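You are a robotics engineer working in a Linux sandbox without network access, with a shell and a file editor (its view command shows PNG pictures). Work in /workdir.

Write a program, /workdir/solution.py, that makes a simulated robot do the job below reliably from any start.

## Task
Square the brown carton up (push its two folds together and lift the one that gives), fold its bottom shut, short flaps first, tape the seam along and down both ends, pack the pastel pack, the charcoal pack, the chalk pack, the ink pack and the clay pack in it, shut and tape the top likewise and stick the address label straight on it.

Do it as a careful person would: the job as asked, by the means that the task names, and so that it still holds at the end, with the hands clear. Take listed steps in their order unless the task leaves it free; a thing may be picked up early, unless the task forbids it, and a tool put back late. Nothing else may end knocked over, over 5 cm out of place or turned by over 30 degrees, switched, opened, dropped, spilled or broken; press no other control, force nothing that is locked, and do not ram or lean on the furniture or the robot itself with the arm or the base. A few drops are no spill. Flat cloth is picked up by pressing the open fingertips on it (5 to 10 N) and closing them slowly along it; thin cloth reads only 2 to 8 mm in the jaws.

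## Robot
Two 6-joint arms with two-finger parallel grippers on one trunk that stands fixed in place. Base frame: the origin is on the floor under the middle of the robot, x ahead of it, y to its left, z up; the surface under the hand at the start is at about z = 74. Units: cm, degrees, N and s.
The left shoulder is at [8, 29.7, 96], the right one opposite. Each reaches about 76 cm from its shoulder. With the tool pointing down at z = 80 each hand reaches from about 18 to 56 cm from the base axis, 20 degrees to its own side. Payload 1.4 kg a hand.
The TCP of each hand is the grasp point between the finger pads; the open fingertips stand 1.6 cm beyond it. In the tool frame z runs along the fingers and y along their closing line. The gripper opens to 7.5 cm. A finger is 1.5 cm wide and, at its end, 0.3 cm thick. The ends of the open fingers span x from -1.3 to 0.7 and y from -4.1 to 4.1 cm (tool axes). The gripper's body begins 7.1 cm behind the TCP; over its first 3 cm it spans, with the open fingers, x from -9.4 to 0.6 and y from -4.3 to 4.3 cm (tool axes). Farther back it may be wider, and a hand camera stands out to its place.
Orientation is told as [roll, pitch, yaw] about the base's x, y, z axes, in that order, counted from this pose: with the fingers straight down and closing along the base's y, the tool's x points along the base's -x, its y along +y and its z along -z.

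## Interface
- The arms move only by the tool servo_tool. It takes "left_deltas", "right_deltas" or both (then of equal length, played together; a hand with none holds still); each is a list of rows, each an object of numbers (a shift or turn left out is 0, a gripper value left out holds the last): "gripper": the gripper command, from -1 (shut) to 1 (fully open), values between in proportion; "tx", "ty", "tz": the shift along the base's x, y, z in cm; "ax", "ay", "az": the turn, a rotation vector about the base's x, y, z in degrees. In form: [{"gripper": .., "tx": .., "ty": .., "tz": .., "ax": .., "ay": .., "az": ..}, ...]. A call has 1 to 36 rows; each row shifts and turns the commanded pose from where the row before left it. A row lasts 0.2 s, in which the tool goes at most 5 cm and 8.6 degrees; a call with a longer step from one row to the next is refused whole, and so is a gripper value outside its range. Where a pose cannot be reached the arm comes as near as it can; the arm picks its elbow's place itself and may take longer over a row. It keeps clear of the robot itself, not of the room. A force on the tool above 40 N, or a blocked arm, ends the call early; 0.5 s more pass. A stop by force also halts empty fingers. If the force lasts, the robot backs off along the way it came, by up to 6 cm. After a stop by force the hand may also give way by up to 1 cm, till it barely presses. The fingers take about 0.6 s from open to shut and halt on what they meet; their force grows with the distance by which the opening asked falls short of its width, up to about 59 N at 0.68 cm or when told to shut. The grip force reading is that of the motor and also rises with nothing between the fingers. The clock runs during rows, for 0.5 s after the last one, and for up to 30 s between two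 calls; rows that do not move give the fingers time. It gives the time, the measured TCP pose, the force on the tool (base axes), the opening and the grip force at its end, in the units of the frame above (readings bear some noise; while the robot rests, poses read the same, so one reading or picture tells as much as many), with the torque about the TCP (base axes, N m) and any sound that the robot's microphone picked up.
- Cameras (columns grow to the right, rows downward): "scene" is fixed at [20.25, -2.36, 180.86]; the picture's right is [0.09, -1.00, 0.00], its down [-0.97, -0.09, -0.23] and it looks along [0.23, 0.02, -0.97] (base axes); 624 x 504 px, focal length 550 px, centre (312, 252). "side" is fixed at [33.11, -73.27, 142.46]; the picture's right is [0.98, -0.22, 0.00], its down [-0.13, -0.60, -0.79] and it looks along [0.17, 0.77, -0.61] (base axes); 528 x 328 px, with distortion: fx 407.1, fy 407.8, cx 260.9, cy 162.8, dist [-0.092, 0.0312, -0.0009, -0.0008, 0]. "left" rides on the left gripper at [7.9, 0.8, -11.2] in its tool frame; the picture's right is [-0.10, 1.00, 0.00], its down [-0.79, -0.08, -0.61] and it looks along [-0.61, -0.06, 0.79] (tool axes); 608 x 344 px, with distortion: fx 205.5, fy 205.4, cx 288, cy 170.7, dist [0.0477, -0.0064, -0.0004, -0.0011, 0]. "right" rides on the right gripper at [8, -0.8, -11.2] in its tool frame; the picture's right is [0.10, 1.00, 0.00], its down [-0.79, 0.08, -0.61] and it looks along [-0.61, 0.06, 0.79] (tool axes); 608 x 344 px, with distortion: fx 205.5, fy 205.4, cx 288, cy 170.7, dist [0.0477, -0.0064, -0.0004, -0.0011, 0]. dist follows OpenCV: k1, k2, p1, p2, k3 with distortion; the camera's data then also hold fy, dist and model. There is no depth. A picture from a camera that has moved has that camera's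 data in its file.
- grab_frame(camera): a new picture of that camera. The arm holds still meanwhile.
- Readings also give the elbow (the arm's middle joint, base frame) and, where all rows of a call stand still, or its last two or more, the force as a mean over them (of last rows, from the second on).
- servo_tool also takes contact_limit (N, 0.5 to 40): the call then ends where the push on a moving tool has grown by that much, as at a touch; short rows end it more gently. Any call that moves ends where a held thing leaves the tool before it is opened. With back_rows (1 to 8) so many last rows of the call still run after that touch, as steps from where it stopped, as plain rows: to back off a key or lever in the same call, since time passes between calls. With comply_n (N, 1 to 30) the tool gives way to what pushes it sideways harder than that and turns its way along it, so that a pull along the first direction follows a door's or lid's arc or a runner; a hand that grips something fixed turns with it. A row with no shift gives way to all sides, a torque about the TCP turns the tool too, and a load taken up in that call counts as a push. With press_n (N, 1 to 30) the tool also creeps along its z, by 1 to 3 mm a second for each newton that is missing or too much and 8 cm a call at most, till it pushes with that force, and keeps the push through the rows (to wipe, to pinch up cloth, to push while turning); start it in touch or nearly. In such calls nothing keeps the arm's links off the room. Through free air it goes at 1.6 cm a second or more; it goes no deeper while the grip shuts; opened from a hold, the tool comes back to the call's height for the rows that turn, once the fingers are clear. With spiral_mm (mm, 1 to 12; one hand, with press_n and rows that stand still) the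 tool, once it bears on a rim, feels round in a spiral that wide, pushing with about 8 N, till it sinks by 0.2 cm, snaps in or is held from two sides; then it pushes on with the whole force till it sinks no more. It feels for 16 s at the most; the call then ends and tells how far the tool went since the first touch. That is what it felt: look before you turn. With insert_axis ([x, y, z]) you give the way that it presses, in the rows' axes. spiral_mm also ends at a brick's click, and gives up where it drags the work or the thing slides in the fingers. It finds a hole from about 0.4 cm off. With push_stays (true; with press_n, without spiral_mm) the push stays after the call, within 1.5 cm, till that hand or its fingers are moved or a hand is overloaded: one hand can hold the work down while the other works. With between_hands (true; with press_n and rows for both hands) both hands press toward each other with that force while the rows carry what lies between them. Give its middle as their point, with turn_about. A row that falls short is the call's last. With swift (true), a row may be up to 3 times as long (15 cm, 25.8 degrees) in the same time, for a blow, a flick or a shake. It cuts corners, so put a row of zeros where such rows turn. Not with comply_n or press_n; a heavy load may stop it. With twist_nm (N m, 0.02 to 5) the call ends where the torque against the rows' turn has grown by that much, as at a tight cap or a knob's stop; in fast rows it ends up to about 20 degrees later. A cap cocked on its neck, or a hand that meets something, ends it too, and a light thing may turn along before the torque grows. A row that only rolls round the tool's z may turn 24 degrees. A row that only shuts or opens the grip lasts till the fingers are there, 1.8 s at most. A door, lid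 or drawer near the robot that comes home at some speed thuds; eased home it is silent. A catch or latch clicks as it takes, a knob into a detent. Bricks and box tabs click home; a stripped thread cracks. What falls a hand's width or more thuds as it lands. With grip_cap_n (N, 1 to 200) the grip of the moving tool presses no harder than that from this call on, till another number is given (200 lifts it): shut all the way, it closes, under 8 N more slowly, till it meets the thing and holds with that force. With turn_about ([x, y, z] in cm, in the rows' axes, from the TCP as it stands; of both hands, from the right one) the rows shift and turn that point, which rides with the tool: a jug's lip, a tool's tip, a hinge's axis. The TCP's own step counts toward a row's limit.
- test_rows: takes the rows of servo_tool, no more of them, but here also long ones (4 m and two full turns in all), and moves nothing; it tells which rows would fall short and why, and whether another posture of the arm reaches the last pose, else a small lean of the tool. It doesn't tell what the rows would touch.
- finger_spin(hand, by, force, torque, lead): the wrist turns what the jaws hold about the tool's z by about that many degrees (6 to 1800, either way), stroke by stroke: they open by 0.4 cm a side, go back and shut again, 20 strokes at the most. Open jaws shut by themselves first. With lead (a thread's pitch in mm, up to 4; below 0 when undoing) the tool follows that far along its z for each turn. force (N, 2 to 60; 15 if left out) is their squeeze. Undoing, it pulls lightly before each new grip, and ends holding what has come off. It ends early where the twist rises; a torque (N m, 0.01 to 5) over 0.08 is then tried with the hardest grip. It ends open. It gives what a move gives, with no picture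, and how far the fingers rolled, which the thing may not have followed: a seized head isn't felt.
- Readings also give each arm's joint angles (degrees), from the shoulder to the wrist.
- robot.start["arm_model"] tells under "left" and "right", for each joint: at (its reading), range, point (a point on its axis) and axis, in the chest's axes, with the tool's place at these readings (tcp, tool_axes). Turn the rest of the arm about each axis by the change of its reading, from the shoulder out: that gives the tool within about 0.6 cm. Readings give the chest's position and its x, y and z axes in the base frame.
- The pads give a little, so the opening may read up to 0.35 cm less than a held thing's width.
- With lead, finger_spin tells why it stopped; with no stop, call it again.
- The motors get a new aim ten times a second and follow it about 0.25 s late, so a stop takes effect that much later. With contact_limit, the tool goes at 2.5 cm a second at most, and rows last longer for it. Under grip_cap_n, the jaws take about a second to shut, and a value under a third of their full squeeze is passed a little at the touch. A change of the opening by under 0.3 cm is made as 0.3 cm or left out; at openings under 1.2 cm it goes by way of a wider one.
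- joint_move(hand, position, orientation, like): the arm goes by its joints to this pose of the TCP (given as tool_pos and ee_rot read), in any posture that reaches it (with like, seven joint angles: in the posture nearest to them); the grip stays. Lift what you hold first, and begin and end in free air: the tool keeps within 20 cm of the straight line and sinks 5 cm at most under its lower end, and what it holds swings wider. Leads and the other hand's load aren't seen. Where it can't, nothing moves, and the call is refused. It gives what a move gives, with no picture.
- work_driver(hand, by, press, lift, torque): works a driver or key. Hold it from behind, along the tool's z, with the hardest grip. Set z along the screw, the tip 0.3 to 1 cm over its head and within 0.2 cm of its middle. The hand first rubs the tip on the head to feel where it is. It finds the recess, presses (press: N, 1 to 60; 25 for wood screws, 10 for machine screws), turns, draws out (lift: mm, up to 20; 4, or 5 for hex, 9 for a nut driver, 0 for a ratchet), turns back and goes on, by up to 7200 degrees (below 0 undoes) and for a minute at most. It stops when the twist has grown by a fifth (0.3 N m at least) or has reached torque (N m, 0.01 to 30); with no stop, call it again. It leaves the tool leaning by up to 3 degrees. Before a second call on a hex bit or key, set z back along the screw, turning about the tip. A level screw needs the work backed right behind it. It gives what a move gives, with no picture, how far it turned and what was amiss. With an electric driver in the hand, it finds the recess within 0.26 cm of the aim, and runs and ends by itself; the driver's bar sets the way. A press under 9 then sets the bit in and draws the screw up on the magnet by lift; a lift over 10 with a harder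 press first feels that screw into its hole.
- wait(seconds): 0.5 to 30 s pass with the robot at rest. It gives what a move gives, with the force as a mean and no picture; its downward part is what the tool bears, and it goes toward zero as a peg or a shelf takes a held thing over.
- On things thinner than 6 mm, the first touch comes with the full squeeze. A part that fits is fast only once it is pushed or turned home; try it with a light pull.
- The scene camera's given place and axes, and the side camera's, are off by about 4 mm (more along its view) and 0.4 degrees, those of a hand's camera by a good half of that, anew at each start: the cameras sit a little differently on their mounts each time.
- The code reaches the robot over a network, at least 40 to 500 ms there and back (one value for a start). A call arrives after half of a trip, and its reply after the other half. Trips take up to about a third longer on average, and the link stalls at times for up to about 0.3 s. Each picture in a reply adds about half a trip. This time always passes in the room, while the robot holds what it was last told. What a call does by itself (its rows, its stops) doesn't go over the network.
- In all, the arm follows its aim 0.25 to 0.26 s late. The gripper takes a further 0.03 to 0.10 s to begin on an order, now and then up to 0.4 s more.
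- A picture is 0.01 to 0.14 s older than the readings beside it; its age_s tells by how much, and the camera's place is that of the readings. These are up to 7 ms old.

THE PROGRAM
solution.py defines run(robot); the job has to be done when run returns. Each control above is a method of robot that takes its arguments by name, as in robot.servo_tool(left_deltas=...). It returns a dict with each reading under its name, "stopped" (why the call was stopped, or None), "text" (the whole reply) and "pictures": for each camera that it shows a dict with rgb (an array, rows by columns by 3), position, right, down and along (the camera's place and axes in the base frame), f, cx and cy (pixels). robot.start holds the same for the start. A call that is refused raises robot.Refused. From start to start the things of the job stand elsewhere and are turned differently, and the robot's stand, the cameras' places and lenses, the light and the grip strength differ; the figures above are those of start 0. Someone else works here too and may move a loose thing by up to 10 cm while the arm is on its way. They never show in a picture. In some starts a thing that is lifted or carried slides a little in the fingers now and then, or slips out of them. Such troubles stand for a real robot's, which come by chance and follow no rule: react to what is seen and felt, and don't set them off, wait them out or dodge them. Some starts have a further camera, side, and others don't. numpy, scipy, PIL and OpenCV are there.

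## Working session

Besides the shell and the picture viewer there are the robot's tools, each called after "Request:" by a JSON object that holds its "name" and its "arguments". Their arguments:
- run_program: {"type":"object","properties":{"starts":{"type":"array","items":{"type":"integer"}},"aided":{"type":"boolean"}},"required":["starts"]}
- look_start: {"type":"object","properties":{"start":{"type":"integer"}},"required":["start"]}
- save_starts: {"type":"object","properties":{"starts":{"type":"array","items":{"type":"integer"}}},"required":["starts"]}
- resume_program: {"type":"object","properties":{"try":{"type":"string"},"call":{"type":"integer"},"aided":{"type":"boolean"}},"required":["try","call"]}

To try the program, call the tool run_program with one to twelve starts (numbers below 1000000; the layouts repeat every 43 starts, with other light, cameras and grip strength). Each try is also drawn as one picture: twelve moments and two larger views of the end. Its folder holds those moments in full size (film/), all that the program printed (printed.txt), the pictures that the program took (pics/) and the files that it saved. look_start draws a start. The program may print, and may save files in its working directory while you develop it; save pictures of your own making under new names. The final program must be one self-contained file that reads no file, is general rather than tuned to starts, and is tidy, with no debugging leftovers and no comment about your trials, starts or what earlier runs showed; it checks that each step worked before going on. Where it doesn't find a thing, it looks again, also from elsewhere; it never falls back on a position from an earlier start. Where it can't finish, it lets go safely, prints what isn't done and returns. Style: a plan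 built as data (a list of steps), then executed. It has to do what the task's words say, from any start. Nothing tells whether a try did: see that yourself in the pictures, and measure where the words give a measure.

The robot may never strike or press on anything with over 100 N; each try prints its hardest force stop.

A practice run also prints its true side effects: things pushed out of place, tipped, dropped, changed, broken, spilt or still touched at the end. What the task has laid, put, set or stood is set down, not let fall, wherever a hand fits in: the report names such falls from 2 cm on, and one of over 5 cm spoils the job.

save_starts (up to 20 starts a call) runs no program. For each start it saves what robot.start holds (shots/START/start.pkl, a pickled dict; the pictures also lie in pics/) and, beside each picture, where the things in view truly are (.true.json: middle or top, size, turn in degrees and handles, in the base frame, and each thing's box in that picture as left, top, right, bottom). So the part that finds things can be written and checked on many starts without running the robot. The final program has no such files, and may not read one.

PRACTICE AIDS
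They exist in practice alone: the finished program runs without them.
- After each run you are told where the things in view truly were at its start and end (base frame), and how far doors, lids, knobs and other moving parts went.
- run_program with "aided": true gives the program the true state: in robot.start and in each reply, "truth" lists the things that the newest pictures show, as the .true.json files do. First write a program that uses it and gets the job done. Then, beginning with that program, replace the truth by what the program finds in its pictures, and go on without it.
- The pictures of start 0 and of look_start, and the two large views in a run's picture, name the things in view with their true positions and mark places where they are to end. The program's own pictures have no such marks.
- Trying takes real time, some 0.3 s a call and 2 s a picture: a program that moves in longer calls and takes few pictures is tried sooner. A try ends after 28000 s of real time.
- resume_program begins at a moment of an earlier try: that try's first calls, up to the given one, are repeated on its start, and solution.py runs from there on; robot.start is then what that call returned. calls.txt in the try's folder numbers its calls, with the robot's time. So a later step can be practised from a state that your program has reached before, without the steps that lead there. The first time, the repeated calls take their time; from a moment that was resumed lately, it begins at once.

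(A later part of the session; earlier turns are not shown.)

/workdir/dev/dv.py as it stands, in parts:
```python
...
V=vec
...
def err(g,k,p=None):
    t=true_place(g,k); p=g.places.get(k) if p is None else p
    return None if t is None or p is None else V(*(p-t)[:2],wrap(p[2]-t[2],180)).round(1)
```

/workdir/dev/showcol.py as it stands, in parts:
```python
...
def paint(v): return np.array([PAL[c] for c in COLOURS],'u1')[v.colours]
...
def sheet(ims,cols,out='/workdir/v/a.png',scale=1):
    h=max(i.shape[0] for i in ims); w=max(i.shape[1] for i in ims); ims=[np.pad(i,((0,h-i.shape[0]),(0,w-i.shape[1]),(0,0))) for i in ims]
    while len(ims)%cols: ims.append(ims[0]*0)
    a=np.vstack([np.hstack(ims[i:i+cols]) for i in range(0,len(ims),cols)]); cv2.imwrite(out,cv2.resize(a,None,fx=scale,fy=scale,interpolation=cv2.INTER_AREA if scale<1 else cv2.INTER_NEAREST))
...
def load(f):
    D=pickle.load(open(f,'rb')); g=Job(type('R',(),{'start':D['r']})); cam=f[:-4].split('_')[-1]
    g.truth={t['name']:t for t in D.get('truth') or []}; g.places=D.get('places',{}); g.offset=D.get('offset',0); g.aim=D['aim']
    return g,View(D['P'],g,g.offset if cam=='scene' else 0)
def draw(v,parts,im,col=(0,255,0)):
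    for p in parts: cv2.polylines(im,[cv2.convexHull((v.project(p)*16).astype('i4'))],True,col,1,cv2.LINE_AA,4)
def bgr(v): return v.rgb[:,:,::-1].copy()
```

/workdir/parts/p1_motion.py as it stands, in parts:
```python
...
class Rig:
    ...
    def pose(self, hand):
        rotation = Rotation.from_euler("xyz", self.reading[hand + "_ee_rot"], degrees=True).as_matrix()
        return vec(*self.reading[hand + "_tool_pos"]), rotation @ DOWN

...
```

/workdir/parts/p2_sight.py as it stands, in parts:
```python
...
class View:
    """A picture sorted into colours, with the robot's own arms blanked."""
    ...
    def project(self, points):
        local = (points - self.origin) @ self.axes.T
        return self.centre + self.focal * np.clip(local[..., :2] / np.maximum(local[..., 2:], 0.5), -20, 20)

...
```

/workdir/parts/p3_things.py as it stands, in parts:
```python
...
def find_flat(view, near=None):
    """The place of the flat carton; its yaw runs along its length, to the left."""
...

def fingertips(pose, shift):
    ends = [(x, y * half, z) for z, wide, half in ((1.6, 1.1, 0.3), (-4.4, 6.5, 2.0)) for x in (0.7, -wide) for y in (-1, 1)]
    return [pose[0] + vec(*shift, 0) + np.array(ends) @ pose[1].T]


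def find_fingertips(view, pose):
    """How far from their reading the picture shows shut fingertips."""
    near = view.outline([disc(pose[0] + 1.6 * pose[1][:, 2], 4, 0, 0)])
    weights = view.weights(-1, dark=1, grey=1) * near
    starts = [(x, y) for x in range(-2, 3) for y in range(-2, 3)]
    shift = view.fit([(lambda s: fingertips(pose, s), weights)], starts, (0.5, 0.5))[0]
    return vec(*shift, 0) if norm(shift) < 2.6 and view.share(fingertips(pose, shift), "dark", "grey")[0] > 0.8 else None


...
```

Request:
{"name": "run_program", "arguments": {"starts": [9,10,26,30,21], "aided": true}}

```text
start 9: the program ran to its end; ended at 203 s after 104 calls; force stops 0; side effects: none; picture: runs/081_start9/film.png
truly, at the start (base frame, cm): brown carton middle [33.3, 9.1, 74.2], turned -77.0 degrees; pastel pack middle [32.4, 29.3, 75.2], turned -70.0 degrees; brown carton inside top [29.0, 8.1, 81.8], turned -77.0 degrees; charcoal pack middle [29.6, 38.7, 75.1], turned 110.0 degrees; chalk pack middle [44.5, 30.6, 75.4], turned -113.0 degrees; ink pack middle [66.1, 26.0, 76.0], turned 81.0 degrees; clay pack middle [62.5, 10.9, 75.2], turned 157.0 degrees; address label middle [73.6, -19.0, 81.5], turned -115.0 degrees; brown carton back bottom flap middle [28.1, -7.6, 75.1], turned to 0.0 degrees (shut 90.0, open 0.0); brown carton back wall middle [36.8, -5.5, 75.1], turned to 178.0 degrees (shut 90.0, open 0.0); brown carton right bottom flap middle [29.3, -10.9, 74.4], turned to -0.0 degrees (shut 90.0, open 0.0); brown carton front bottom flap middle [24.7, 7.0, 74.2], turned to 0.0 degrees (shut 90.0, open 0.0); brown carton left bottom flap middle [24.2, 10.5, 74.8], turned to 0.0 degrees (shut 90.0, open 0.0); brown carton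 right wall middle [37.6, -8.9, 74.4], turned to 2.0 degrees (shut 90.0, open 0.0); brown carton left wall middle [32.5, 12.5, 74.8], turned to 2.0 degrees (shut 90.0, open 0.0); brown carton back top flap middle [45.4, -3.5, 75.1], turned to 0.0 degrees (shut 90.0, open 0.0)
truly, at the end (base frame, cm): brown carton middle [33.3, 9.1, 74.2], turned -77.0 degrees; pastel pack middle [32.4, 29.1, 75.2], turned -70.0 degrees; brown carton inside top [29.0, 8.1, 81.8], turned -77.0 degrees; charcoal pack middle [29.8, 36.4, 75.1], turned 109.0 degrees; chalk pack middle [44.9, 30.6, 75.4], turned -113.0 degrees; ink pack middle [52.6, 21.1, 76.0], turned 81.0 degrees; clay pack middle [51.4, 13.9, 75.2], turned 158.0 degrees; address label middle [73.6, -19.0, 81.5], turned -115.0 degrees; brown carton front top flap middle [41.9, 11.1, 74.2], turned to 0.0 degrees (shut 90.0, open 0.0); brown carton left top flap middle [40.8, 14.5, 74.8], turned to 0.0 degrees (shut 90.0, open 0.0); brown carton back top flap middle [45.4, -3.5, 75.1], turned to 0.0 degrees (shut 90.0, open 0.0); brown carton left wall middle [32.5, 12.5, 74.8], turned to 2.0 degrees (shut 90.0, open 0.0); brown carton back wall middle [36.8, -5.5, 75.1], turned to 178.0 degrees (shut 90.0, open 0.0); brown carton right wall middle [37.6, -8.9, 74.4], turned to 2.0 degrees (shut 90.0, open 0.0); brown carton left bottom flap middle [24.2, 10.5, 74.8], turned to 0.0 degrees (shut 90.0, open 0.0); brown carton front bottom flap middle [24.7, 7.0, 74.2], turned to 0.0 degrees (shut 90.0, open 0.0)
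truly, parts that move: brown carton back bottom flap turns from 90 (shut) to 0 (open) degrees: 0 at the start, 0 to 0 on the way, 0 at the end; brown carton back wall turns from 90 (shut) to 0 (open) degrees: 178 at the start, 178 to 178 on the way, 178 at the end; brown carton right bottom flap turns from 90 (shut) to 0 (open) degrees: -0 at the start, -0 to -0 on the way, -0 at the end; brown carton front bottom flap turns from 90 (shut) to 0 (open) degrees: 0 at the start, 0 to 0 on the way, 0 at the end; brown carton left bottom flap turns from 90 (shut) to 0 (open) degrees: 0 at the start, 0 to 0 on the way, 0 at the end; brown carton right wall turns from 90 (shut) to 0 (open) degrees: 2 at the start, 2 to 2 on the way, 2 at the end; brown carton left wall turns from 90 (shut) to 0 (open) degrees: 2 at the start, 2 to 2 on the way, 2 at the end; brown carton back top flap turns from 90 (shut) to 0 (open) degrees: 0 at the start, 0 to 0 on the way, 0 at the end

start 10: the program ran to its end; ended at 224 s after 94 calls; force stops 2, the hardest at 80 N; side effects: none; picture: runs/081_start10/film.png
truly, at the start (base frame, cm): pastel pack middle [45.5, 27.9, 75.2], turned -41.0 degrees; brown carton inside top [46.0, 10.5, 81.8], turned -90.0 degrees; charcoal pack middle [39.3, 36.5, 75.1], turned 92.0 degrees; chalk pack middle [70.9, 8.3, 75.4], turned -44.0 degrees; ink pack middle [67.8, 23.8, 76.0], turned 157.0 degrees; clay pack middle [72.0, 36.3, 75.2], turned 91.0 degrees; address label middle [74.5, -16.0, 81.5], turned -90.0 degrees; brown carton back bottom flap middle [41.6, -4.5, 75.1], turned to 0.0 degrees (shut 90.0, open 0.0); brown carton right bottom flap middle [42.0, -8.0, 74.4], turned to -0.0 degrees (shut 90.0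, open 0.0); brown carton back wall middle [50.5, -4.5, 75.1], turned to 178.0 degrees (shut 90.0, open 0.0); brown carton right wall middle [50.5, -8.0, 74.4], turned to 2.0 degrees (shut 90.0, open 0.0); brown carton front bottom flap middle [41.6, 10.5, 74.2], turned to 0.0 degrees (shut 90.0, open 0.0); brown carton left bottom flap middle [42.0, 14.0, 74.8], turned to 0.0 degrees (shut 90.0, open 0.0); red tape gun middle [52.4, -24.6, 76.9], turned 2.0 degrees; brown carton right top flap middle [59.0, -8.0, 74.4], turned to -0.0 degrees (shut 90.0, open 0.0); brown carton back top flap middle [59.4, -4.5, 75.1], turned to 0.0 degrees (shut 90.0, open 0.0)
truly, at the end (base frame, cm): brown carton middle [48.8, 11.5, 74.2], turned -81.0 degrees; pastel pack middle [44.3, 27.9, 75.2], turned -38.0 degrees; brown carton inside top [44.4, 10.8, 81.9], turned -81.0 degrees; charcoal pack middle [39.3, 36.6, 75.1], turned 92.0 degrees; chalk pack middle [71.8, 8.0, 75.4], turned -44.0 degrees; ink pack middle [64.1, 25.4, 76.1], turned 11.0 degrees; clay pack middle [53.6, 28.2, 75.2], turned 90.0 degrees; address label middle [74.5, -16.0, 81.5], turned -90.0 degrees; brown carton left top flap middle [56.6, 16.4, 74.8], turned to 0.4 degrees (shut 90.0, open 0.0); brown carton left wall middle [48.2, 15.0, 74.8], turned to 2.0 degrees (shut 90.0, open 0.0); brown carton front top flap middle [57.5, 13.0, 74.2], turned to -0.0 degrees (shut 90.0, open 0.0); brown carton left bottom flap middle [39.8, 13.6, 74.8], turned to 0.0 degrees (shut 90.0, open 0.0); brown carton front bottom flap middle [40.0, 10.1, 74.2], turned to 0.0 degrees (shut 90.0, open 0.0); brown carton back top flap middle [60.0, -1.8, 75.1], turned to 0.0 degrees (shut 90.0, open 0.0); brown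 carton back wall middle [51.2, -3.3, 75.1], turned to 178.0 degrees (shut 90.0, open 0.0); brown carton back bottom flap middle [42.5, -4.7, 75.1], turned to 0.0 degrees (shut 90.0, open 0.0)
truly, parts that move: brown carton back bottom flap turns from 90 (shut) to 0 (open) degrees: 0 at the start, 0 to 0 on the way, 0 at the end; brown carton right bottom flap turns from 90 (shut) to 0 (open) degrees: -0 at the start, -0 to -0 on the way, -0 at the end; brown carton back wall turns from 90 (shut) to 0 (open) degrees: 178 at the start, 178 to 178 on the way, 178 at the end; brown carton right wall turns from 90 (shut) to 0 (open) degrees: 2 at the start, 2 to 2 on the way, 2 at the end; brown carton front bottom flap turns from 90 (shut) to 0 (open) degrees: 0 at the start, 0 to 0 on the way, 0 at the end; brown carton left bottom flap turns from 90 (shut) to 0 (open) degrees: 0 at the start, 0 to 0 on the way, 0 at the end; brown carton right top flap turns from 90 (shut) to 0 (open) degrees: -0 at the start, -0 to -0 on the way, -0 at the end; brown carton back top flap turns from 90 (shut) to 0 (open) degrees: 0 at the start, 0 to 0 on the way, 0 at the end

start 26: the program ran to its end; ended at 177 s after 90 calls; force stops 0; side effects: none; picture: runs/081_start26/film.png
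truly, at the start (base frame, cm): brown carton middle [50.5, 5.5, 74.2], turned -90.0 degrees; pastel pack middle [45.6, 23.6, 75.2], turned -179.0 degrees; brown carton inside top [46.0, 5.5, 81.8], turned -90.0 degrees; charcoal pack middle [48.0, 34.6, 75.1], turned 123.0 degrees; chalk pack middle [60.2, 27.2, 75.4], turned -52.0 degrees; ink pack middle [71.6, 18.6, 76.0], turned -81.0 degrees; clay pack middle [72.4, 8.7, 75.2], turned -89.0 degrees; address label middle [73.8, -25.0, 81.5], turned -82.0 degrees; brown carton left bottom flap middle [42.0, 9.0, 74.8], turned to 0.0 degrees (shut 90.0, open 0.0); brown carton back bottom flap middle [41.6, -9.5, 75.1], turned to 0.0 degrees (shut 90.0, open 0.0); brown carton front bottom flap middle [41.6, 5.5, 74.2], turned to 0.0 degrees (shut 90.0, open 0.0); brown carton left wall middle [50.5, 9.0, 74.8], turned to 2.0 degrees (shut 90.0, open 0.0); brown carton back wall middle [50.5, -9.5, 75.1], turned to 178.0 degrees (shut 90.0, open 0.0); brown carton left top flap middle [59.0, 9.0, 74.8], turned to 0.0 degrees (shut 90.0, open 0.0); brown carton front top flap middle [59.4, 5.5, 74.2], turned to 0.0 degrees (shut 90.0, open 0.0); red tape gun middle [51.1, -27.6, 76.9], turned 3.0 degrees
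truly, at the end (base frame, cm): brown carton middle [45.7, 5.2, 74.2], turned -67.0 degrees; pastel pack middle [45.2, 23.6, 75.2], turned -177.0 degrees; brown carton inside top [41.6, 3.4, 81.8], turned -67.0 degrees; charcoal pack middle [44.9, 39.1, 75.1], turned 138.0 degrees; chalk pack middle [54.6, 36.6, 75.4], turned -110.0 degrees; ink pack middle [47.9, 34.4, 76.0], turned -125.0 degrees; clay pack middle [51.5, 27.0, 75.2], turned -84.0 degrees; address label middle [73.8, -25.0, 81.5], turned -82.0 degrees; brown carton left bottom flap middle [36.5, 5.1, 74.8], turned to 0.0 degrees (shut 90.0, open 0.0); brown carton front bottom flap middle [37.6, 1.7, 74.2], turned to 0.0 degrees (shut 90.0, open 0.0); brown carton left wall middle [44.4, 8.4, 74.8], turned to 2.0 degrees (shut 90.0, open 0.0)
truly, parts that move: brown carton left bottom flap turns from 90 (shut) to 0 (open) degrees: 0 at the start, 0 to 0 on the way, 0 at the end; brown carton back bottom flap turns from 90 (shut) to 0 (open) degrees: 0 at the start, 0 to 0 on the way, 0 at the end; brown carton front bottom flap turns from 90 (shut) to 0 (open) degrees: 0 at the start, 0 to 0 on the way, 0 at the end; brown carton left wall turns from 90 (shut) to 0 (open) degrees: 2 at the start, 2 to 2 on the way, 2 at the end; brown carton back wall turns from 90 (shut) to 0 (open) degrees: 178 at the start, 178 to 178 on the way, 178 at the end; brown carton left top flap turns from 90 (shut) to 0 (open) degrees: 0 at the start, 0 to 0 on the way, 0 at the end; brown carton front top flap turns from 90 (shut) to 0 (open) degrees: 0 at the start, 0 to 0 on the way, 0 at the end; brown carton back top flap turns from 90 (shut) to 0 (open) degrees: 0 at the start, 0 to 0 on the way, 0 at the end

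start 30: the program ran to its end; ended at 200 s after 104 calls; force stops 0; side effects: none; picture: runs/081_start30/film.png
truly, at the start (base frame, cm): brown carton middle [40.5, 5.5, 74.2], turned -90.0 degrees; pastel pack middle [59.8, 5.3, 75.2], turned 150.0 degrees; brown carton inside top [36.0, 5.5, 81.8], turned -90.0 degrees; charcoal pack middle [28.2, 28.2, 75.1], turned 174.0 degrees; chalk pack middle [43.8, 20.9, 75.4], turned 81.0 degrees; ink pack middle [38.2, 38.3, 76.0], turned -44.0 degrees; clay pack middle [58.9, 18.1, 75.2], turned -85.0 degrees; address label middle [64.5, -21.0, 81.5], turned -90.0 degrees; brown carton left bottom flap middle [32.0, 9.0, 74.8], turned to 0.0 degrees (shut 90.0, open 0.0); red tape gun middle [42.4, -29.6, 76.9], turned 2.0 degrees; brown carton left wall middle [40.5, 9.0, 74.8], turned to 2.0 degrees (shut 90.0, open 0.0); brown carton front bottom flap middle [31.6, 5.5, 74.2], turned to 0.0 degrees (shut 90.0, open 0.0); yellow t-shirt middle [48.1, -52.8, 77.2], its own corners (two of the hem, then the upper outer ends) [[48.9, -64.4, 74.2], [51.4, -50.5, 74.1], [43.4, -51.8, 74.1], [50.9, -56.8, 76.3]], the middle of its top edge [47.1, -60.8, 77.8], 20% lying open; brown carton left top flap middle [49.0, 9.0, 74.8], turned to 0.0 degrees (shut 90.0, open 0.0); brown carton front top flap middle [49.4, 5.5, 74.2], turned to 0.0 degrees (shut 90.0, open 0.0); brown carton right bottom flap middle [32.0, -13.0, 74.4], turned to -0.0 degrees (shut 90.0, open 0.0)
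truly, at the end (base frame, cm): pastel pack middle [52.2, 30.6, 75.2], turned 114.0 degrees; brown carton inside top [35.1, 5.3, 81.8], turned -85.0 degrees; charcoal pack middle [28.2, 28.2, 75.1], turned 174.0 degrees; chalk pack middle [43.6, 21.0, 75.4], turned 81.0 degrees; ink pack middle [39.2, 36.4, 76.0], turned -45.0 degrees; clay pack middle [60.7, 29.6, 75.2], turned -158.0 degrees; address label middle [64.5, -21.0, 81.5], turned -90.0 degrees; brown carton left top flap middle [47.7, 9.8, 74.8], turned to 0.0 degrees (shut 90.0, open 0.0); carton leaflet middle [78.9, 12.0, 87.3], turned -90.0 degrees; brown carton front top flap middle [48.4, 6.3, 74.2], turned to 0.0 degrees (shut 90.0, open 0.0); brown carton left wall middle [39.3, 9.1, 74.8], turned to 2.0 degrees (shut 90.0, open 0.0); brown carton left bottom flap middle [30.8, 8.4, 74.8], turned to 0.0 degrees (shut 90.0, open 0.0); brown carton front bottom flap middle [30.7, 4.9, 74.2], turned to 0.0 degrees (shut 90.0, open 0.0); brown carton back top flap middle [49.6, -8.6, 75.1], turned to 0.0 degrees (shut 90.0, open 0.0); yellow t-shirt middle [48.1, -52.8, 77.2], its own corners (two of the hem, then the upper outer ends) [[48.9, -64.4, 74.2], [51.4, -50.5, 74.1], [43.4, -51.8, 74.1], [50.9, -56.8, 76.3]], the middle of its top edge [47.1, -60.8, 77.8], 20% lying open; brown carton back wall middle [40.7, -9.3, 75.1], turned to 178.0 degrees (shut 90.0, open 0.0)
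truly, parts that move: brown carton left bottom flap turns from 90 (shut) to 0 (open) degrees: 0 at the start, 0 to 0 on the way, 0 at the end; brown carton left wall turns from 90 (shut) to 0 (open) degrees: 2 at the start, 2 to 2 on the way, 2 at the end; brown carton front bottom flap turns from 90 (shut) to 0 (open) degrees: 0 at the start, 0 to 0 on the way, 0 at the end; brown carton left top flap turns from 90 (shut) to 0 (open) degrees: 0 at the start, 0 to 0 on the way, 0 at the end; brown carton front top flap turns from 90 (shut) to 0 (open) degrees: 0 at the start, 0 to 0 on the way, 0 at the end; brown carton right bottom flap turns from 90 (shut) to 0 (open) degrees: -0 at the start, -0 to -0 on the way, -0 at the end; brown carton right wall turns from 90 (shut) to 0 (open) degrees: 2 at the start, 2 to 2 on the way, 2 at the end; brown carton back bottom flap turns from 90 (shut) to 0 (open) degrees: 0 at the start, 0 to 0 on the way, 0 at the end

start 21: the program ran to its end; ended at 182 s after 94 calls; force stops 0; side effects: none; picture: runs/081_start21/film.png
truly, at the start (base frame, cm): brown carton middle [34.9, 13.6, 74.2], turned -76.0 degrees; pastel pack middle [39.0, 40.8, 75.2], turned 132.0 degrees; brown carton inside top [30.6, 12.5, 81.8], turned -76.0 degrees; charcoal pack middle [63.2, 44.3, 75.1], turned 29.0 degrees; chalk pack middle [62.5, 6.0, 75.4], turned 175.0 degrees; ink pack middle [52.8, 45.6, 76.0], turned -57.0 degrees; clay pack middle [61.2, 30.9, 75.2], turned -84.0 degrees; address label middle [72.5, -11.6, 81.5], turned -91.0 degrees; brown carton back bottom flap middle [29.9, -3.1, 75.1], turned to 0.0 degrees (shut 90.0, open 0.0); brown carton back wall middle [38.5, -1.0, 75.1], turned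 to 178.0 degrees (shut 90.0, open 0.0); brown carton front bottom flap middle [26.3, 11.4, 74.2], turned to 0.0 degrees (shut 90.0, open 0.0); brown carton left bottom flap middle [25.8, 14.9, 74.8], turned to 0.0 degrees (shut 90.0, open 0.0); brown carton left wall middle [34.1, 17.0, 74.8], turned to 2.0 degrees (shut 90.0, open 0.0); brown carton back top flap middle [47.2, 1.1, 75.1], turned to 0.0 degrees (shut 90.0, open 0.0); brown carton front top flap middle [43.5, 15.7, 74.2], turned to 0.0 degrees (shut 90.0, open 0.0); brown carton left top flap middle [42.3, 19.0, 74.8], turned to 0.0 degrees (shut 90.0, open 0.0)
truly, at the end (base frame, cm): pastel pack middle [38.9, 41.2, 75.2], turned 132.0 degrees; brown carton inside top [30.6, 12.5, 81.8], turned -76.0 degrees; charcoal pack middle [51.8, 33.0, 75.1], turned 33.0 degrees; chalk pack middle [52.4, 19.4, 75.4], turned 175.0 degrees; ink pack middle [52.8, 46.1, 76.0], turned -59.0 degrees; clay pack middle [60.3, 30.3, 75.2], turned -78.0 degrees; address label middle [72.5, -11.6, 81.5], turned -91.0 degrees; carton leaflet middle [80.3, 28.8, 87.3], turned -86.0 degrees; brown carton left top flap middle [42.3, 19.0, 74.8], turned to 0.0 degrees (shut 90.0, open 0.0); brown carton front top flap middle [43.5, 15.7, 74.2], turned to 0.0 degrees (shut 90.0, open 0.0); brown carton left wall middle [34.1, 17.0, 74.8], turned to 2.0 degrees (shut 90.0, open 0.0); brown carton back top flap middle [47.2, 1.1, 75.1], turned to 0.0 degrees (shut 90.0, open 0.0); brown carton left bottom flap middle [25.8, 14.9, 74.8], turned to 0.0 degrees (shut 90.0, open 0.0); brown carton back wall middle [38.5, -1.0, 75.1], turned to 178.0 degrees (shut 90.0, open 0.0); brown carton front bottom flap middle [26.3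, 11.4, 74.2], turned to 0.0 degrees (shut 90.0, open 0.0); label feeder middle [75.1, -11.6, 77.7], turned -91.0 degrees
truly, parts that move: brown carton back bottom flap turns from 90 (shut) to 0 (open) degrees: 0 at the start, 0 to 0 on the way, 0 at the end; brown carton back wall turns from 90 (shut) to 0 (open) degrees: 178 at the start, 178 to 178 on the way, 178 at the end; brown carton front bottom flap turns from 90 (shut) to 0 (open) degrees: 0 at the start, 0 to 0 on the way, 0 at the end; brown carton left bottom flap turns from 90 (shut) to 0 (open) degrees: 0 at the start, 0 to 0 on the way, 0 at the end; brown carton left wall turns from 90 (shut) to 0 (open) degrees: 2 at the start, 2 to 2 on the way, 2 at the end; brown carton back top flap turns from 90 (shut) to 0 (open) degrees: 0 at the start, 0 to 0 on the way, 0 at the end; brown carton front top flap turns from 90 (shut) to 0 (open) degrees: 0 at the start, 0 to 0 on the way, 0 at the end; brown carton left top flap turns from 90 (shut) to 0 (open) degrees: 0 at the start, 0 to 0 on the way, 0 at the end
```

```bash
cd /workdir/runs; for d in 081_*; do echo "## $d"; grep -v -e '^   route' -e CHECK $d/log.txt | cut -c1-200; done
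```

```text
## 081_start10
offset [0. 0. 0.] t 35.5
flat [50.46  3.1  90.08] None
label [ 74.48 -15.81   0.17] [-0.   0.2  0.2]
gun [ 43.04 -26.37   2.16] [-0.1  0.2  0.2]
pastel [45.43 27.89 50.09] [-0.1 -0.   1.1]
charcoal [ 39.45  36.85 183.62] [0.2 0.3 1.6]
chalk [70.89  8.41 46.69] [-0.   0.1  0.7]
ink [ 67.81  24.05 245.75] [ 0.   0.2 -1.3]
clay [ 72.15  36.55 180.94] [ 0.2  0.2 -0.1]
gun hand [ 43.29 -26.56   8.17] [0.2 0.  6.2]
label margin 39.24485472721503
label hand [ 77.32 -13.38   2.99] [2.8 2.6 3. ]
pastel seized True w 5.6 hand err [-0.1 -0.2  3.8] t 68.5
    in hand [-0.7  0.   0.9] tilt 2 w 5.6
charcoal seized True w 3.92 hand err [-0.3  0.2  2.8] t 86.8
    in hand [-0.6 -0.2  0.9] tilt 2 w 3.92
   !! [46] stopped in row 7 (left hand): the force on the tool passed its limit at 70 N (the readings are from after the 
chalk dragged (46, np.float64(0.0)) from [70.89  8.41 46.69] to [51.9  38.   46.69] true [71.   8.3 46. ] seen [70.95  8.41 44.12]
   !! [53] stopped in row 7 (left hand): the force on the tool passed its limit at 80 N (the readings are from after the 
chalk dragged (47, np.float64(0.0)) from [70.95  8.41 44.12] to [51.9  38.   44.12] true [71.2  8.2 46. ] seen [71.17  8.34 46.47]
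   !! [58] ['left hand out of reach, approached as far as the arm can: row 2 (row 2: the arm is stretched; short by 0.4 cm and 0.0 degrees)']
chalk dragged (46, np.float64(0.0)) from [71.17  8.34 46.47] to [51.9  38.   46.47] true [71.8  8.  46. ] seen [71.88  8.16 47.74]
ink dragged (29, np.float64(-0.5)) from [ 67.81  24.05 245.75] to [ 51.9   38.   245.75] true [ 64.2  25.5 138. ] seen None
ink seized False w 6.78 hand err [-12.3  12.5 -72.3] t 179.1
ink seized False w 6.78 hand err [-12.3  12.5 -72.3] t 182.7
clay dragged (39, np.float64(0.6)) from [ 72.15  36.55 180.94] to [ 51.9   28.   180.94] true [ 53.4  28.3 180. ] seen [ 53.46  28.46 179.93]
clay seized True w 4.45 hand err [-0.2  0.1  2.4] t 217.7
    in hand [-0.5  0.2  1. ] tilt 2 w 4.45
## 081_start21
offset [0. 0. 0.] t 34.5
flat [ 36.35   5.79 104.08] [-0.4 -0.5  0.1]
label [ 72.71 -12.22  -1.54] [ 0.2 -0.6 -0.5]
gun [ 35.87 -23.68  -4.5 ] [-0.2 -0.7  0.5]
pastel [ 38.69  41.   222.69] [-0.3  0.2  0.7]
charcoal [ 63.2   44.47 118.66] [-0.   0.2 -0.3]
chalk [ 62.44   5.6  265.38] [-0.1 -0.4  0.4]
ink [52.59 45.71 32.22] [-0.2  0.1 -0.8]
clay [ 61.01  30.82 364.59] [-0.2 -0.1 -1.4]
gun hand [ 35.62 -23.43  -5.63] [-0.5 -0.4 -0.6]
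label margin 43.3063356081481
label hand [ 70.59 -13.04  -4.16] [-1.9 -1.4 -3.2]
pastel seized True w 5.62 hand err [-0.3  0.1 -4.5] t 63.1
    in hand [-0.5 -0.2  0.8] tilt 1 w 5.62
charcoal dragged (20, np.float64(0.3)) from [ 63.2   44.47 118.66] to [ 49.29  32.   118.66] true [ 50.9  32.5 123. ] seen [ 50.7   32.31 121.3 ]
charcoal seized True w 3.89 hand err [-0.3 -0.5 -4.3] t 103.9
    in hand [-0.8 -0.5  1.1] tilt 3 w 3.89
chalk dragged (29, np.float64(0.0)) from [ 62.44   5.6  265.38] to [ 51.29  20.   265.38] true [ 52.1  19.4 265. ] seen [ 51.94  19.14 265.96]
chalk seized True w 5.18 hand err [ 0.6 -0.1 -4. ] t 138.8
    in hand [-0.4 -0.3  0.7] tilt 3 w 5.18
ink seized True w 4.29 hand err [-0.5  0.  -1.8] t 158.0
    in hand [-0.  -0.3  1.7] tilt 1 w 4.25
clay seized True w 4.55 hand err [-0.2  0.1 -3.8] t 176.8
    in hand [0.4 0.  1.2] tilt 0 w 4.55
## 081_start26
offset [0. 0. 0.] t 33.0
flat [51.08 -1.76 89.38] [ 0.6  0.2 -0.6]
label [ 74.42 -25.14   7.6 ] [ 0.6 -0.1 -0.4]
gun [ 42.35 -29.74   3.05] [ 0.6 -0.   0. ]
pastel [ 46.21  24.13 270.44] [ 0.6  0.5 -0.6]
charcoal [ 48.99  35.27 212.68] [ 1.   0.7 -0.3]
chalk [61.01 27.49 38.25] [0.8 0.3 0.3]
ink [72.46 18.75  8.81] [ 0.9  0.1 -0.2]
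clay [73.23  8.89  1.26] [0.8 0.2 0.3]
gun hand [ 42.07 -30.     1.67] [ 0.3 -0.3 -1.3]
label margin 28.105573780558444
label hand [ 75.55 -24.47   5.25] [ 1.8  0.5 -2.8]
pastel seized True w 5.58 hand err [ 0.1 -0.4 -0.8] t 61.0
    in hand [ 0.  -0.   0.9] tilt 3 w 5.58
charcoal seized True w 3.9 hand err [ 0.3  0.3 -1.9] t 79.8
    in hand [ 0.1 -0.2  1. ] tilt 3 w 3.9
   !! [48] ["left hand out of reach, approached as far as the arm can: row 3 (row 3: the arm can't take that pose from this posture; short by 0.6 cm and 0.0 degrees)"]
chalk seized True w 5.2 hand err [ 0.6  0.2 -0.8] t 96.7
   !! [52] ["left hand out of reach, approached as far as the arm can: row 2 (row 2: the arm can't take that pose from this posture; short by 1.1 cm and 0.0 degrees)"]
    in hand [0.7 0.3 0.7] tilt 2 w 5.18
ink dragged (39, np.float64(0.6)) from [72.46 18.75  8.81] to [52.49 30.    8.81] true [53.  28.3  6. ] seen [53.81 28.57  6.39]
ink seized True w 4.13 hand err [ 0.7 -0.2 -2. ] t 134.0
    in hand [0.5 0.1 2.5] tilt 0 w 4.13
clay dragged (39, np.float64(-0.6)) from [73.23  8.89  1.26] to [50.49 28.    1.26] true [56.8 22.3  5. ] seen [57.55 22.68  4.82]
clay dragged (9, np.float64(0.0)) from [57.55 22.68  4.82] to [40.49 38.    4.82] true [51.5 27.   6. ] seen [52.41 27.44  6.12]
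clay the clay pack cannot be drawn near
## 081_start30
offset [0. 0. 0.] t 33.4
flat [40.78 -1.55 90.27] [0.3 0.4 0.3]
label [ 64.87 -20.59   0.32] [0.4 0.4 0.3]
gun [ 33.4  -31.29   2.5 ] [0.3 0.3 0.5]
pastel [ 60.5    5.88 240.37] [0.7 0.6 0.4]
charcoal [ 28.51  29.12 262.88] [ 0.3  0.9 -1.1]
chalk [ 44.3   21.62 170.86] [ 0.5  0.7 -0.1]
ink [38.4  39.11 45.48] [ 0.2  0.8 -0.5]
clay [59.18 18.76  4.68] [ 0.3  0.7 -0.3]
gun hand [ 32.06 -31.28  -2.5 ] [-1.   0.3 -4.5]
label margin 38.59590597390692
label hand None False
pastel dragged (20, np.float64(-0.3)) from [ 60.5    5.88 240.37] to [ 51.83  32.   240.37] true [ 61.1  -0.8 238. ] seen [ 61.76  -0.12 237.37]
pastel dragged (39, np.float64(0.0)) from [ 61.76  -0.12 237.37] to [ 51.83  32.   237.37] true [ 52.1  30.5 204. ] seen [ 52.55  31.17 204.6 ]
pastel seized True w 5.58 hand err [ 0.4 -0.   0. ] t 101.7
    in hand [-0.2  0.2  0.8] tilt 3 w 5.58
charcoal seized True w 3.93 hand err [-0.  -0.5 -0.9] t 122.5
    in hand [ 0.3 -0.   1. ] tilt 1 w 3.93
chalk seized True w 5.4 hand err [ 0.2 -0.1  0.5] t 140.0
    in hand [0.1 0.3 1.5] tilt 3 w 5.4
ink dragged (9, np.float64(0.0)) from [38.4  39.11 45.48] to [37.83 36.   45.48] true [38.  36.5 46. ] seen [38.18 37.27 45.2 ]
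ink seized True w 4.12 hand err [0.  0.3 1.6] t 172.4
    in hand [ 0.3 -0.2  1.6] tilt 1 w 4.12
clay seized True w 4.65 hand err [-0.2 -0.1  1.4] t 193.3
    in hand [-0.1 -0.1  0.9] tilt 2 w 4.65
## 081_start9
offset [0. 0. 0.] t 35.3
flat [ 34.63   1.99 103.8 ] [-0.4  0.2  0.8]
label [ 73.25 -18.57 -24.93] [-0.3  0.4  0.1]
gun [ 37.56 -30.69 -13.41] [-0.1  0.3  0.6]
pastel [31.72 29.23 18.08] [-0.7 -0.1 -1.9]
charcoal [ 29.21  39.14 202.79] [-0.4  0.4  2.8]
chalk [ 43.84  30.99 -24.13] [-0.7  0.4 -1.1]
ink [ 65.67  26.35 172.73] [-0.4  0.3  1.7]
clay [ 62.17  11.3  247.21] [-0.3  0.4  0.2]
gun hand [ 37.98 -30.98 -11.76] [0.3 0.  2.2]
label margin 42.25293521083171
label hand [ 74.23 -18.33 -24.43] [0.6 0.7 0.6]
pastel seized True w 5.62 hand err [ 0.2 -0.1  1.9] t 62.1
    in hand [-0.1  0.2  1.2] tilt 2 w 5.62
charcoal dragged (9, np.float64(0.2)) from [ 29.21  39.14 202.79] to [ 29.3   36.   202.79] true [ 29.7  38.3 199. ] seen [ 29.36  38.74 202.47]
charcoal dragged (9, np.float64(0.2)) from [ 29.36  38.74 202.47] to [ 29.3   36.   202.47] true [ 29.9  36.4 200. ] seen [ 29.52  36.96 202.11]
charcoal seized True w 3.94 hand err [0.5 0.  1.3] t 107.3
    in hand [0.2 0.  1.1] tilt 2 w 3.94
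chalk seized True w 5.19 hand err [ 0.6 -0.3  0.9] t 125.2
    in hand [0.1 0.2 0.7] tilt 2 w 5.19
ink dragged (20, np.float64(0.3)) from [ 65.67  26.35 172.73] to [ 51.3   20.   172.73] true [ 53.1  20.8 171. ] seen [ 52.64  21.11 171.37]
ink seized True w 4.17 hand err [ 0.8 -0.2  2. ] t 159.7
    in hand [0.6 0.1 2.1] tilt 2 w 4.17
clay dragged (20, np.float64(0.3)) from [ 62.17  11.3  247.21] to [ 49.3   14.   247.21] true [ 51.3  14.  247. ] seen [ 51.06  14.38 248.93]
clay seized True w 4.49 hand err [-0.1 -0.8  2.4] t 196.2
    in hand [0.5 0.1 0.8] tilt 4 w 4.49
```

```bash
cd /workdir/runs && for d in 081_*; do echo $d $(stat -c '%w' $d | cut -c12-19) $(stat -c '%y' $d/log.txt | cut -c12-19) $(stat -c '%y' $d/film.png | cut -c12-19); done; sed -n 42,48p 081_start10/calls.txt; cd ../dev; python3 - <<'E'
from showcol import *
ims=[]
for n in (9,10,21,26,30):
  for k in (2,):
    g,v=load(f'/workdir/runs/081_start{n}/p00{k}_survey_scene.pkl'); v0=View(pickle.load(open(f'/workdir/runs/081_start{n}/p00{k}_survey_scene.pkl','rb'))['P'])
    c=v.project(V(39,0,85)).astype(int); a,b=bgr(v),paint(v0)
    for h in SIDE: draw(v,fingertips(g.pose(h),(0,0)),a); print(n,h,find_fingertips(v0,g.pose(h)))
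    for im in(a,b): ims.append(im[c[1]-70:c[1]+70,c[0]-90:c[0]+90])
sheet(ims,4,scale=2)
E
```

```text
081_start10 12:50:56 12:54:04 00:00:00
081_start21 12:50:57 12:53:38 00:00:00
081_start26 12:50:57 12:53:39 00:00:00
081_start30 12:50:57 12:53:54 00:00:00
081_start9 12:51:08 12:54:09 00:00:00
42 93.2 s servo_tool
43 97.3 s servo_tool
44 98.4 s servo_tool
45 100.4 s servo_tool
46 102.4 s servo_tool
47 108.0 s servo_tool
48 111.8 s servo_tool
9 left [-0.9  1.   0. ]
9 right [-0.89 -1.25  0.  ]
10 left [-0.57  0.62  0.  ]
10 right [-0.36 -1.37  0.  ]
21 left [-1.34  0.6   0.  ]
21 right [-1.47 -1.9   0.  ]
26 left [0.18 0.92 0.  ]
26 right [ 0.37 -0.71  0.  ]
30 left [-0.46  1.49  0.  ]
30 right [-1.17 -0.23  0.  ]
```

View /workdir/v/a.png

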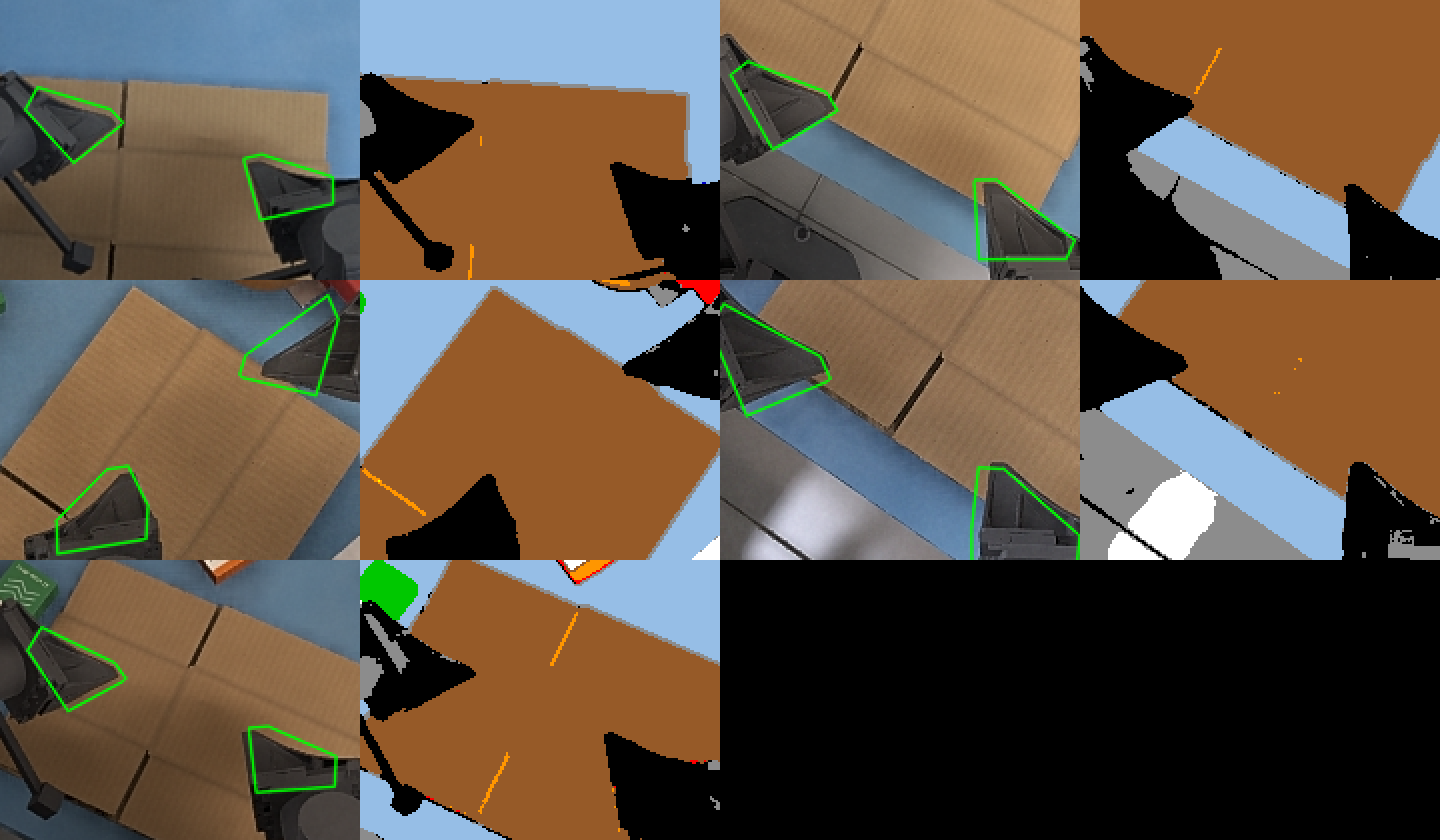

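```bash
cd /workdir && python3 - <<'E'
p='parts/p3_things.py'; s=open(p).read()
a=s.index('def fingertips'); b=s.index('def find_fingertips')
s=s[:a]+'''def fingertips(pose, shift):
    cuts = [[(x, y * half, z) for x in (0.55, -wide) for y in (-1, 1)] for z, wide, half in ((1.4, 0.5, 0.3), (-1.2, 2.2, 0.9), (-4.4, 5.5, 1.6))]
    return [pose[0] + vec(*shift, 0) + np.array(a + b) @ pose[1].T for a, b in zip(cuts, cuts[1:])]


'''+s[b:]
open(p,'w').write(s)
E
cd dev; python3 - <<'E'
from showcol import *
R=[]
for n in (9,10,21,26,30):
  g,v=load(f'/workdir/runs/081_start{n}/p004_survey_scene.pkl'); t=np.mean([err(g,k,p)[:2] for k,p in (('flat',find_flat(v)),) if err(g,k,p) is not None] or [V(0,0.1)],0); r=[]
  for k in (2,3):
    f=f'/workdir/runs/081_start{n}/p00{k}_survey_scene.pkl'; g,_=load(f); v0=View(pickle.load(open(f,'rb'))['P'])
    r+=[find_fingertips(v0,g.pose(h))[:2]-t for h in SIDE]
  print(n,t,np.ravel(r)); R.append(r)
R=np.array(R); print(R.mean(0).ravel(),R.mean(1).std(0))
E
```

```text
9 [-0.4  0.2] [ 0.12  0.28  0.03 -0.9  -0.16  0.37 -0.03 -0.85]
10 [0.  0.1] [ 0.19  0.02  0.19 -0.93  0.08  0.06  0.06 -0.87]
21 [-0.4 -0.5] [-0.18  0.64 -0.69 -1.01 -0.17  0.75 -0.53 -1.14]
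26 [0.6 0.2] [ 0.06  0.29  0.5  -0.38  0.    0.3   0.23 -0.24]
30 [0.3 0.4] [-0.34  0.57 -0.96 -0.12 -0.34  0.5  -1.   -0.14]
[-0.03  0.36 -0.18 -0.67 -0.12  0.4  -0.25 -0.65] [0.33 0.22]
```

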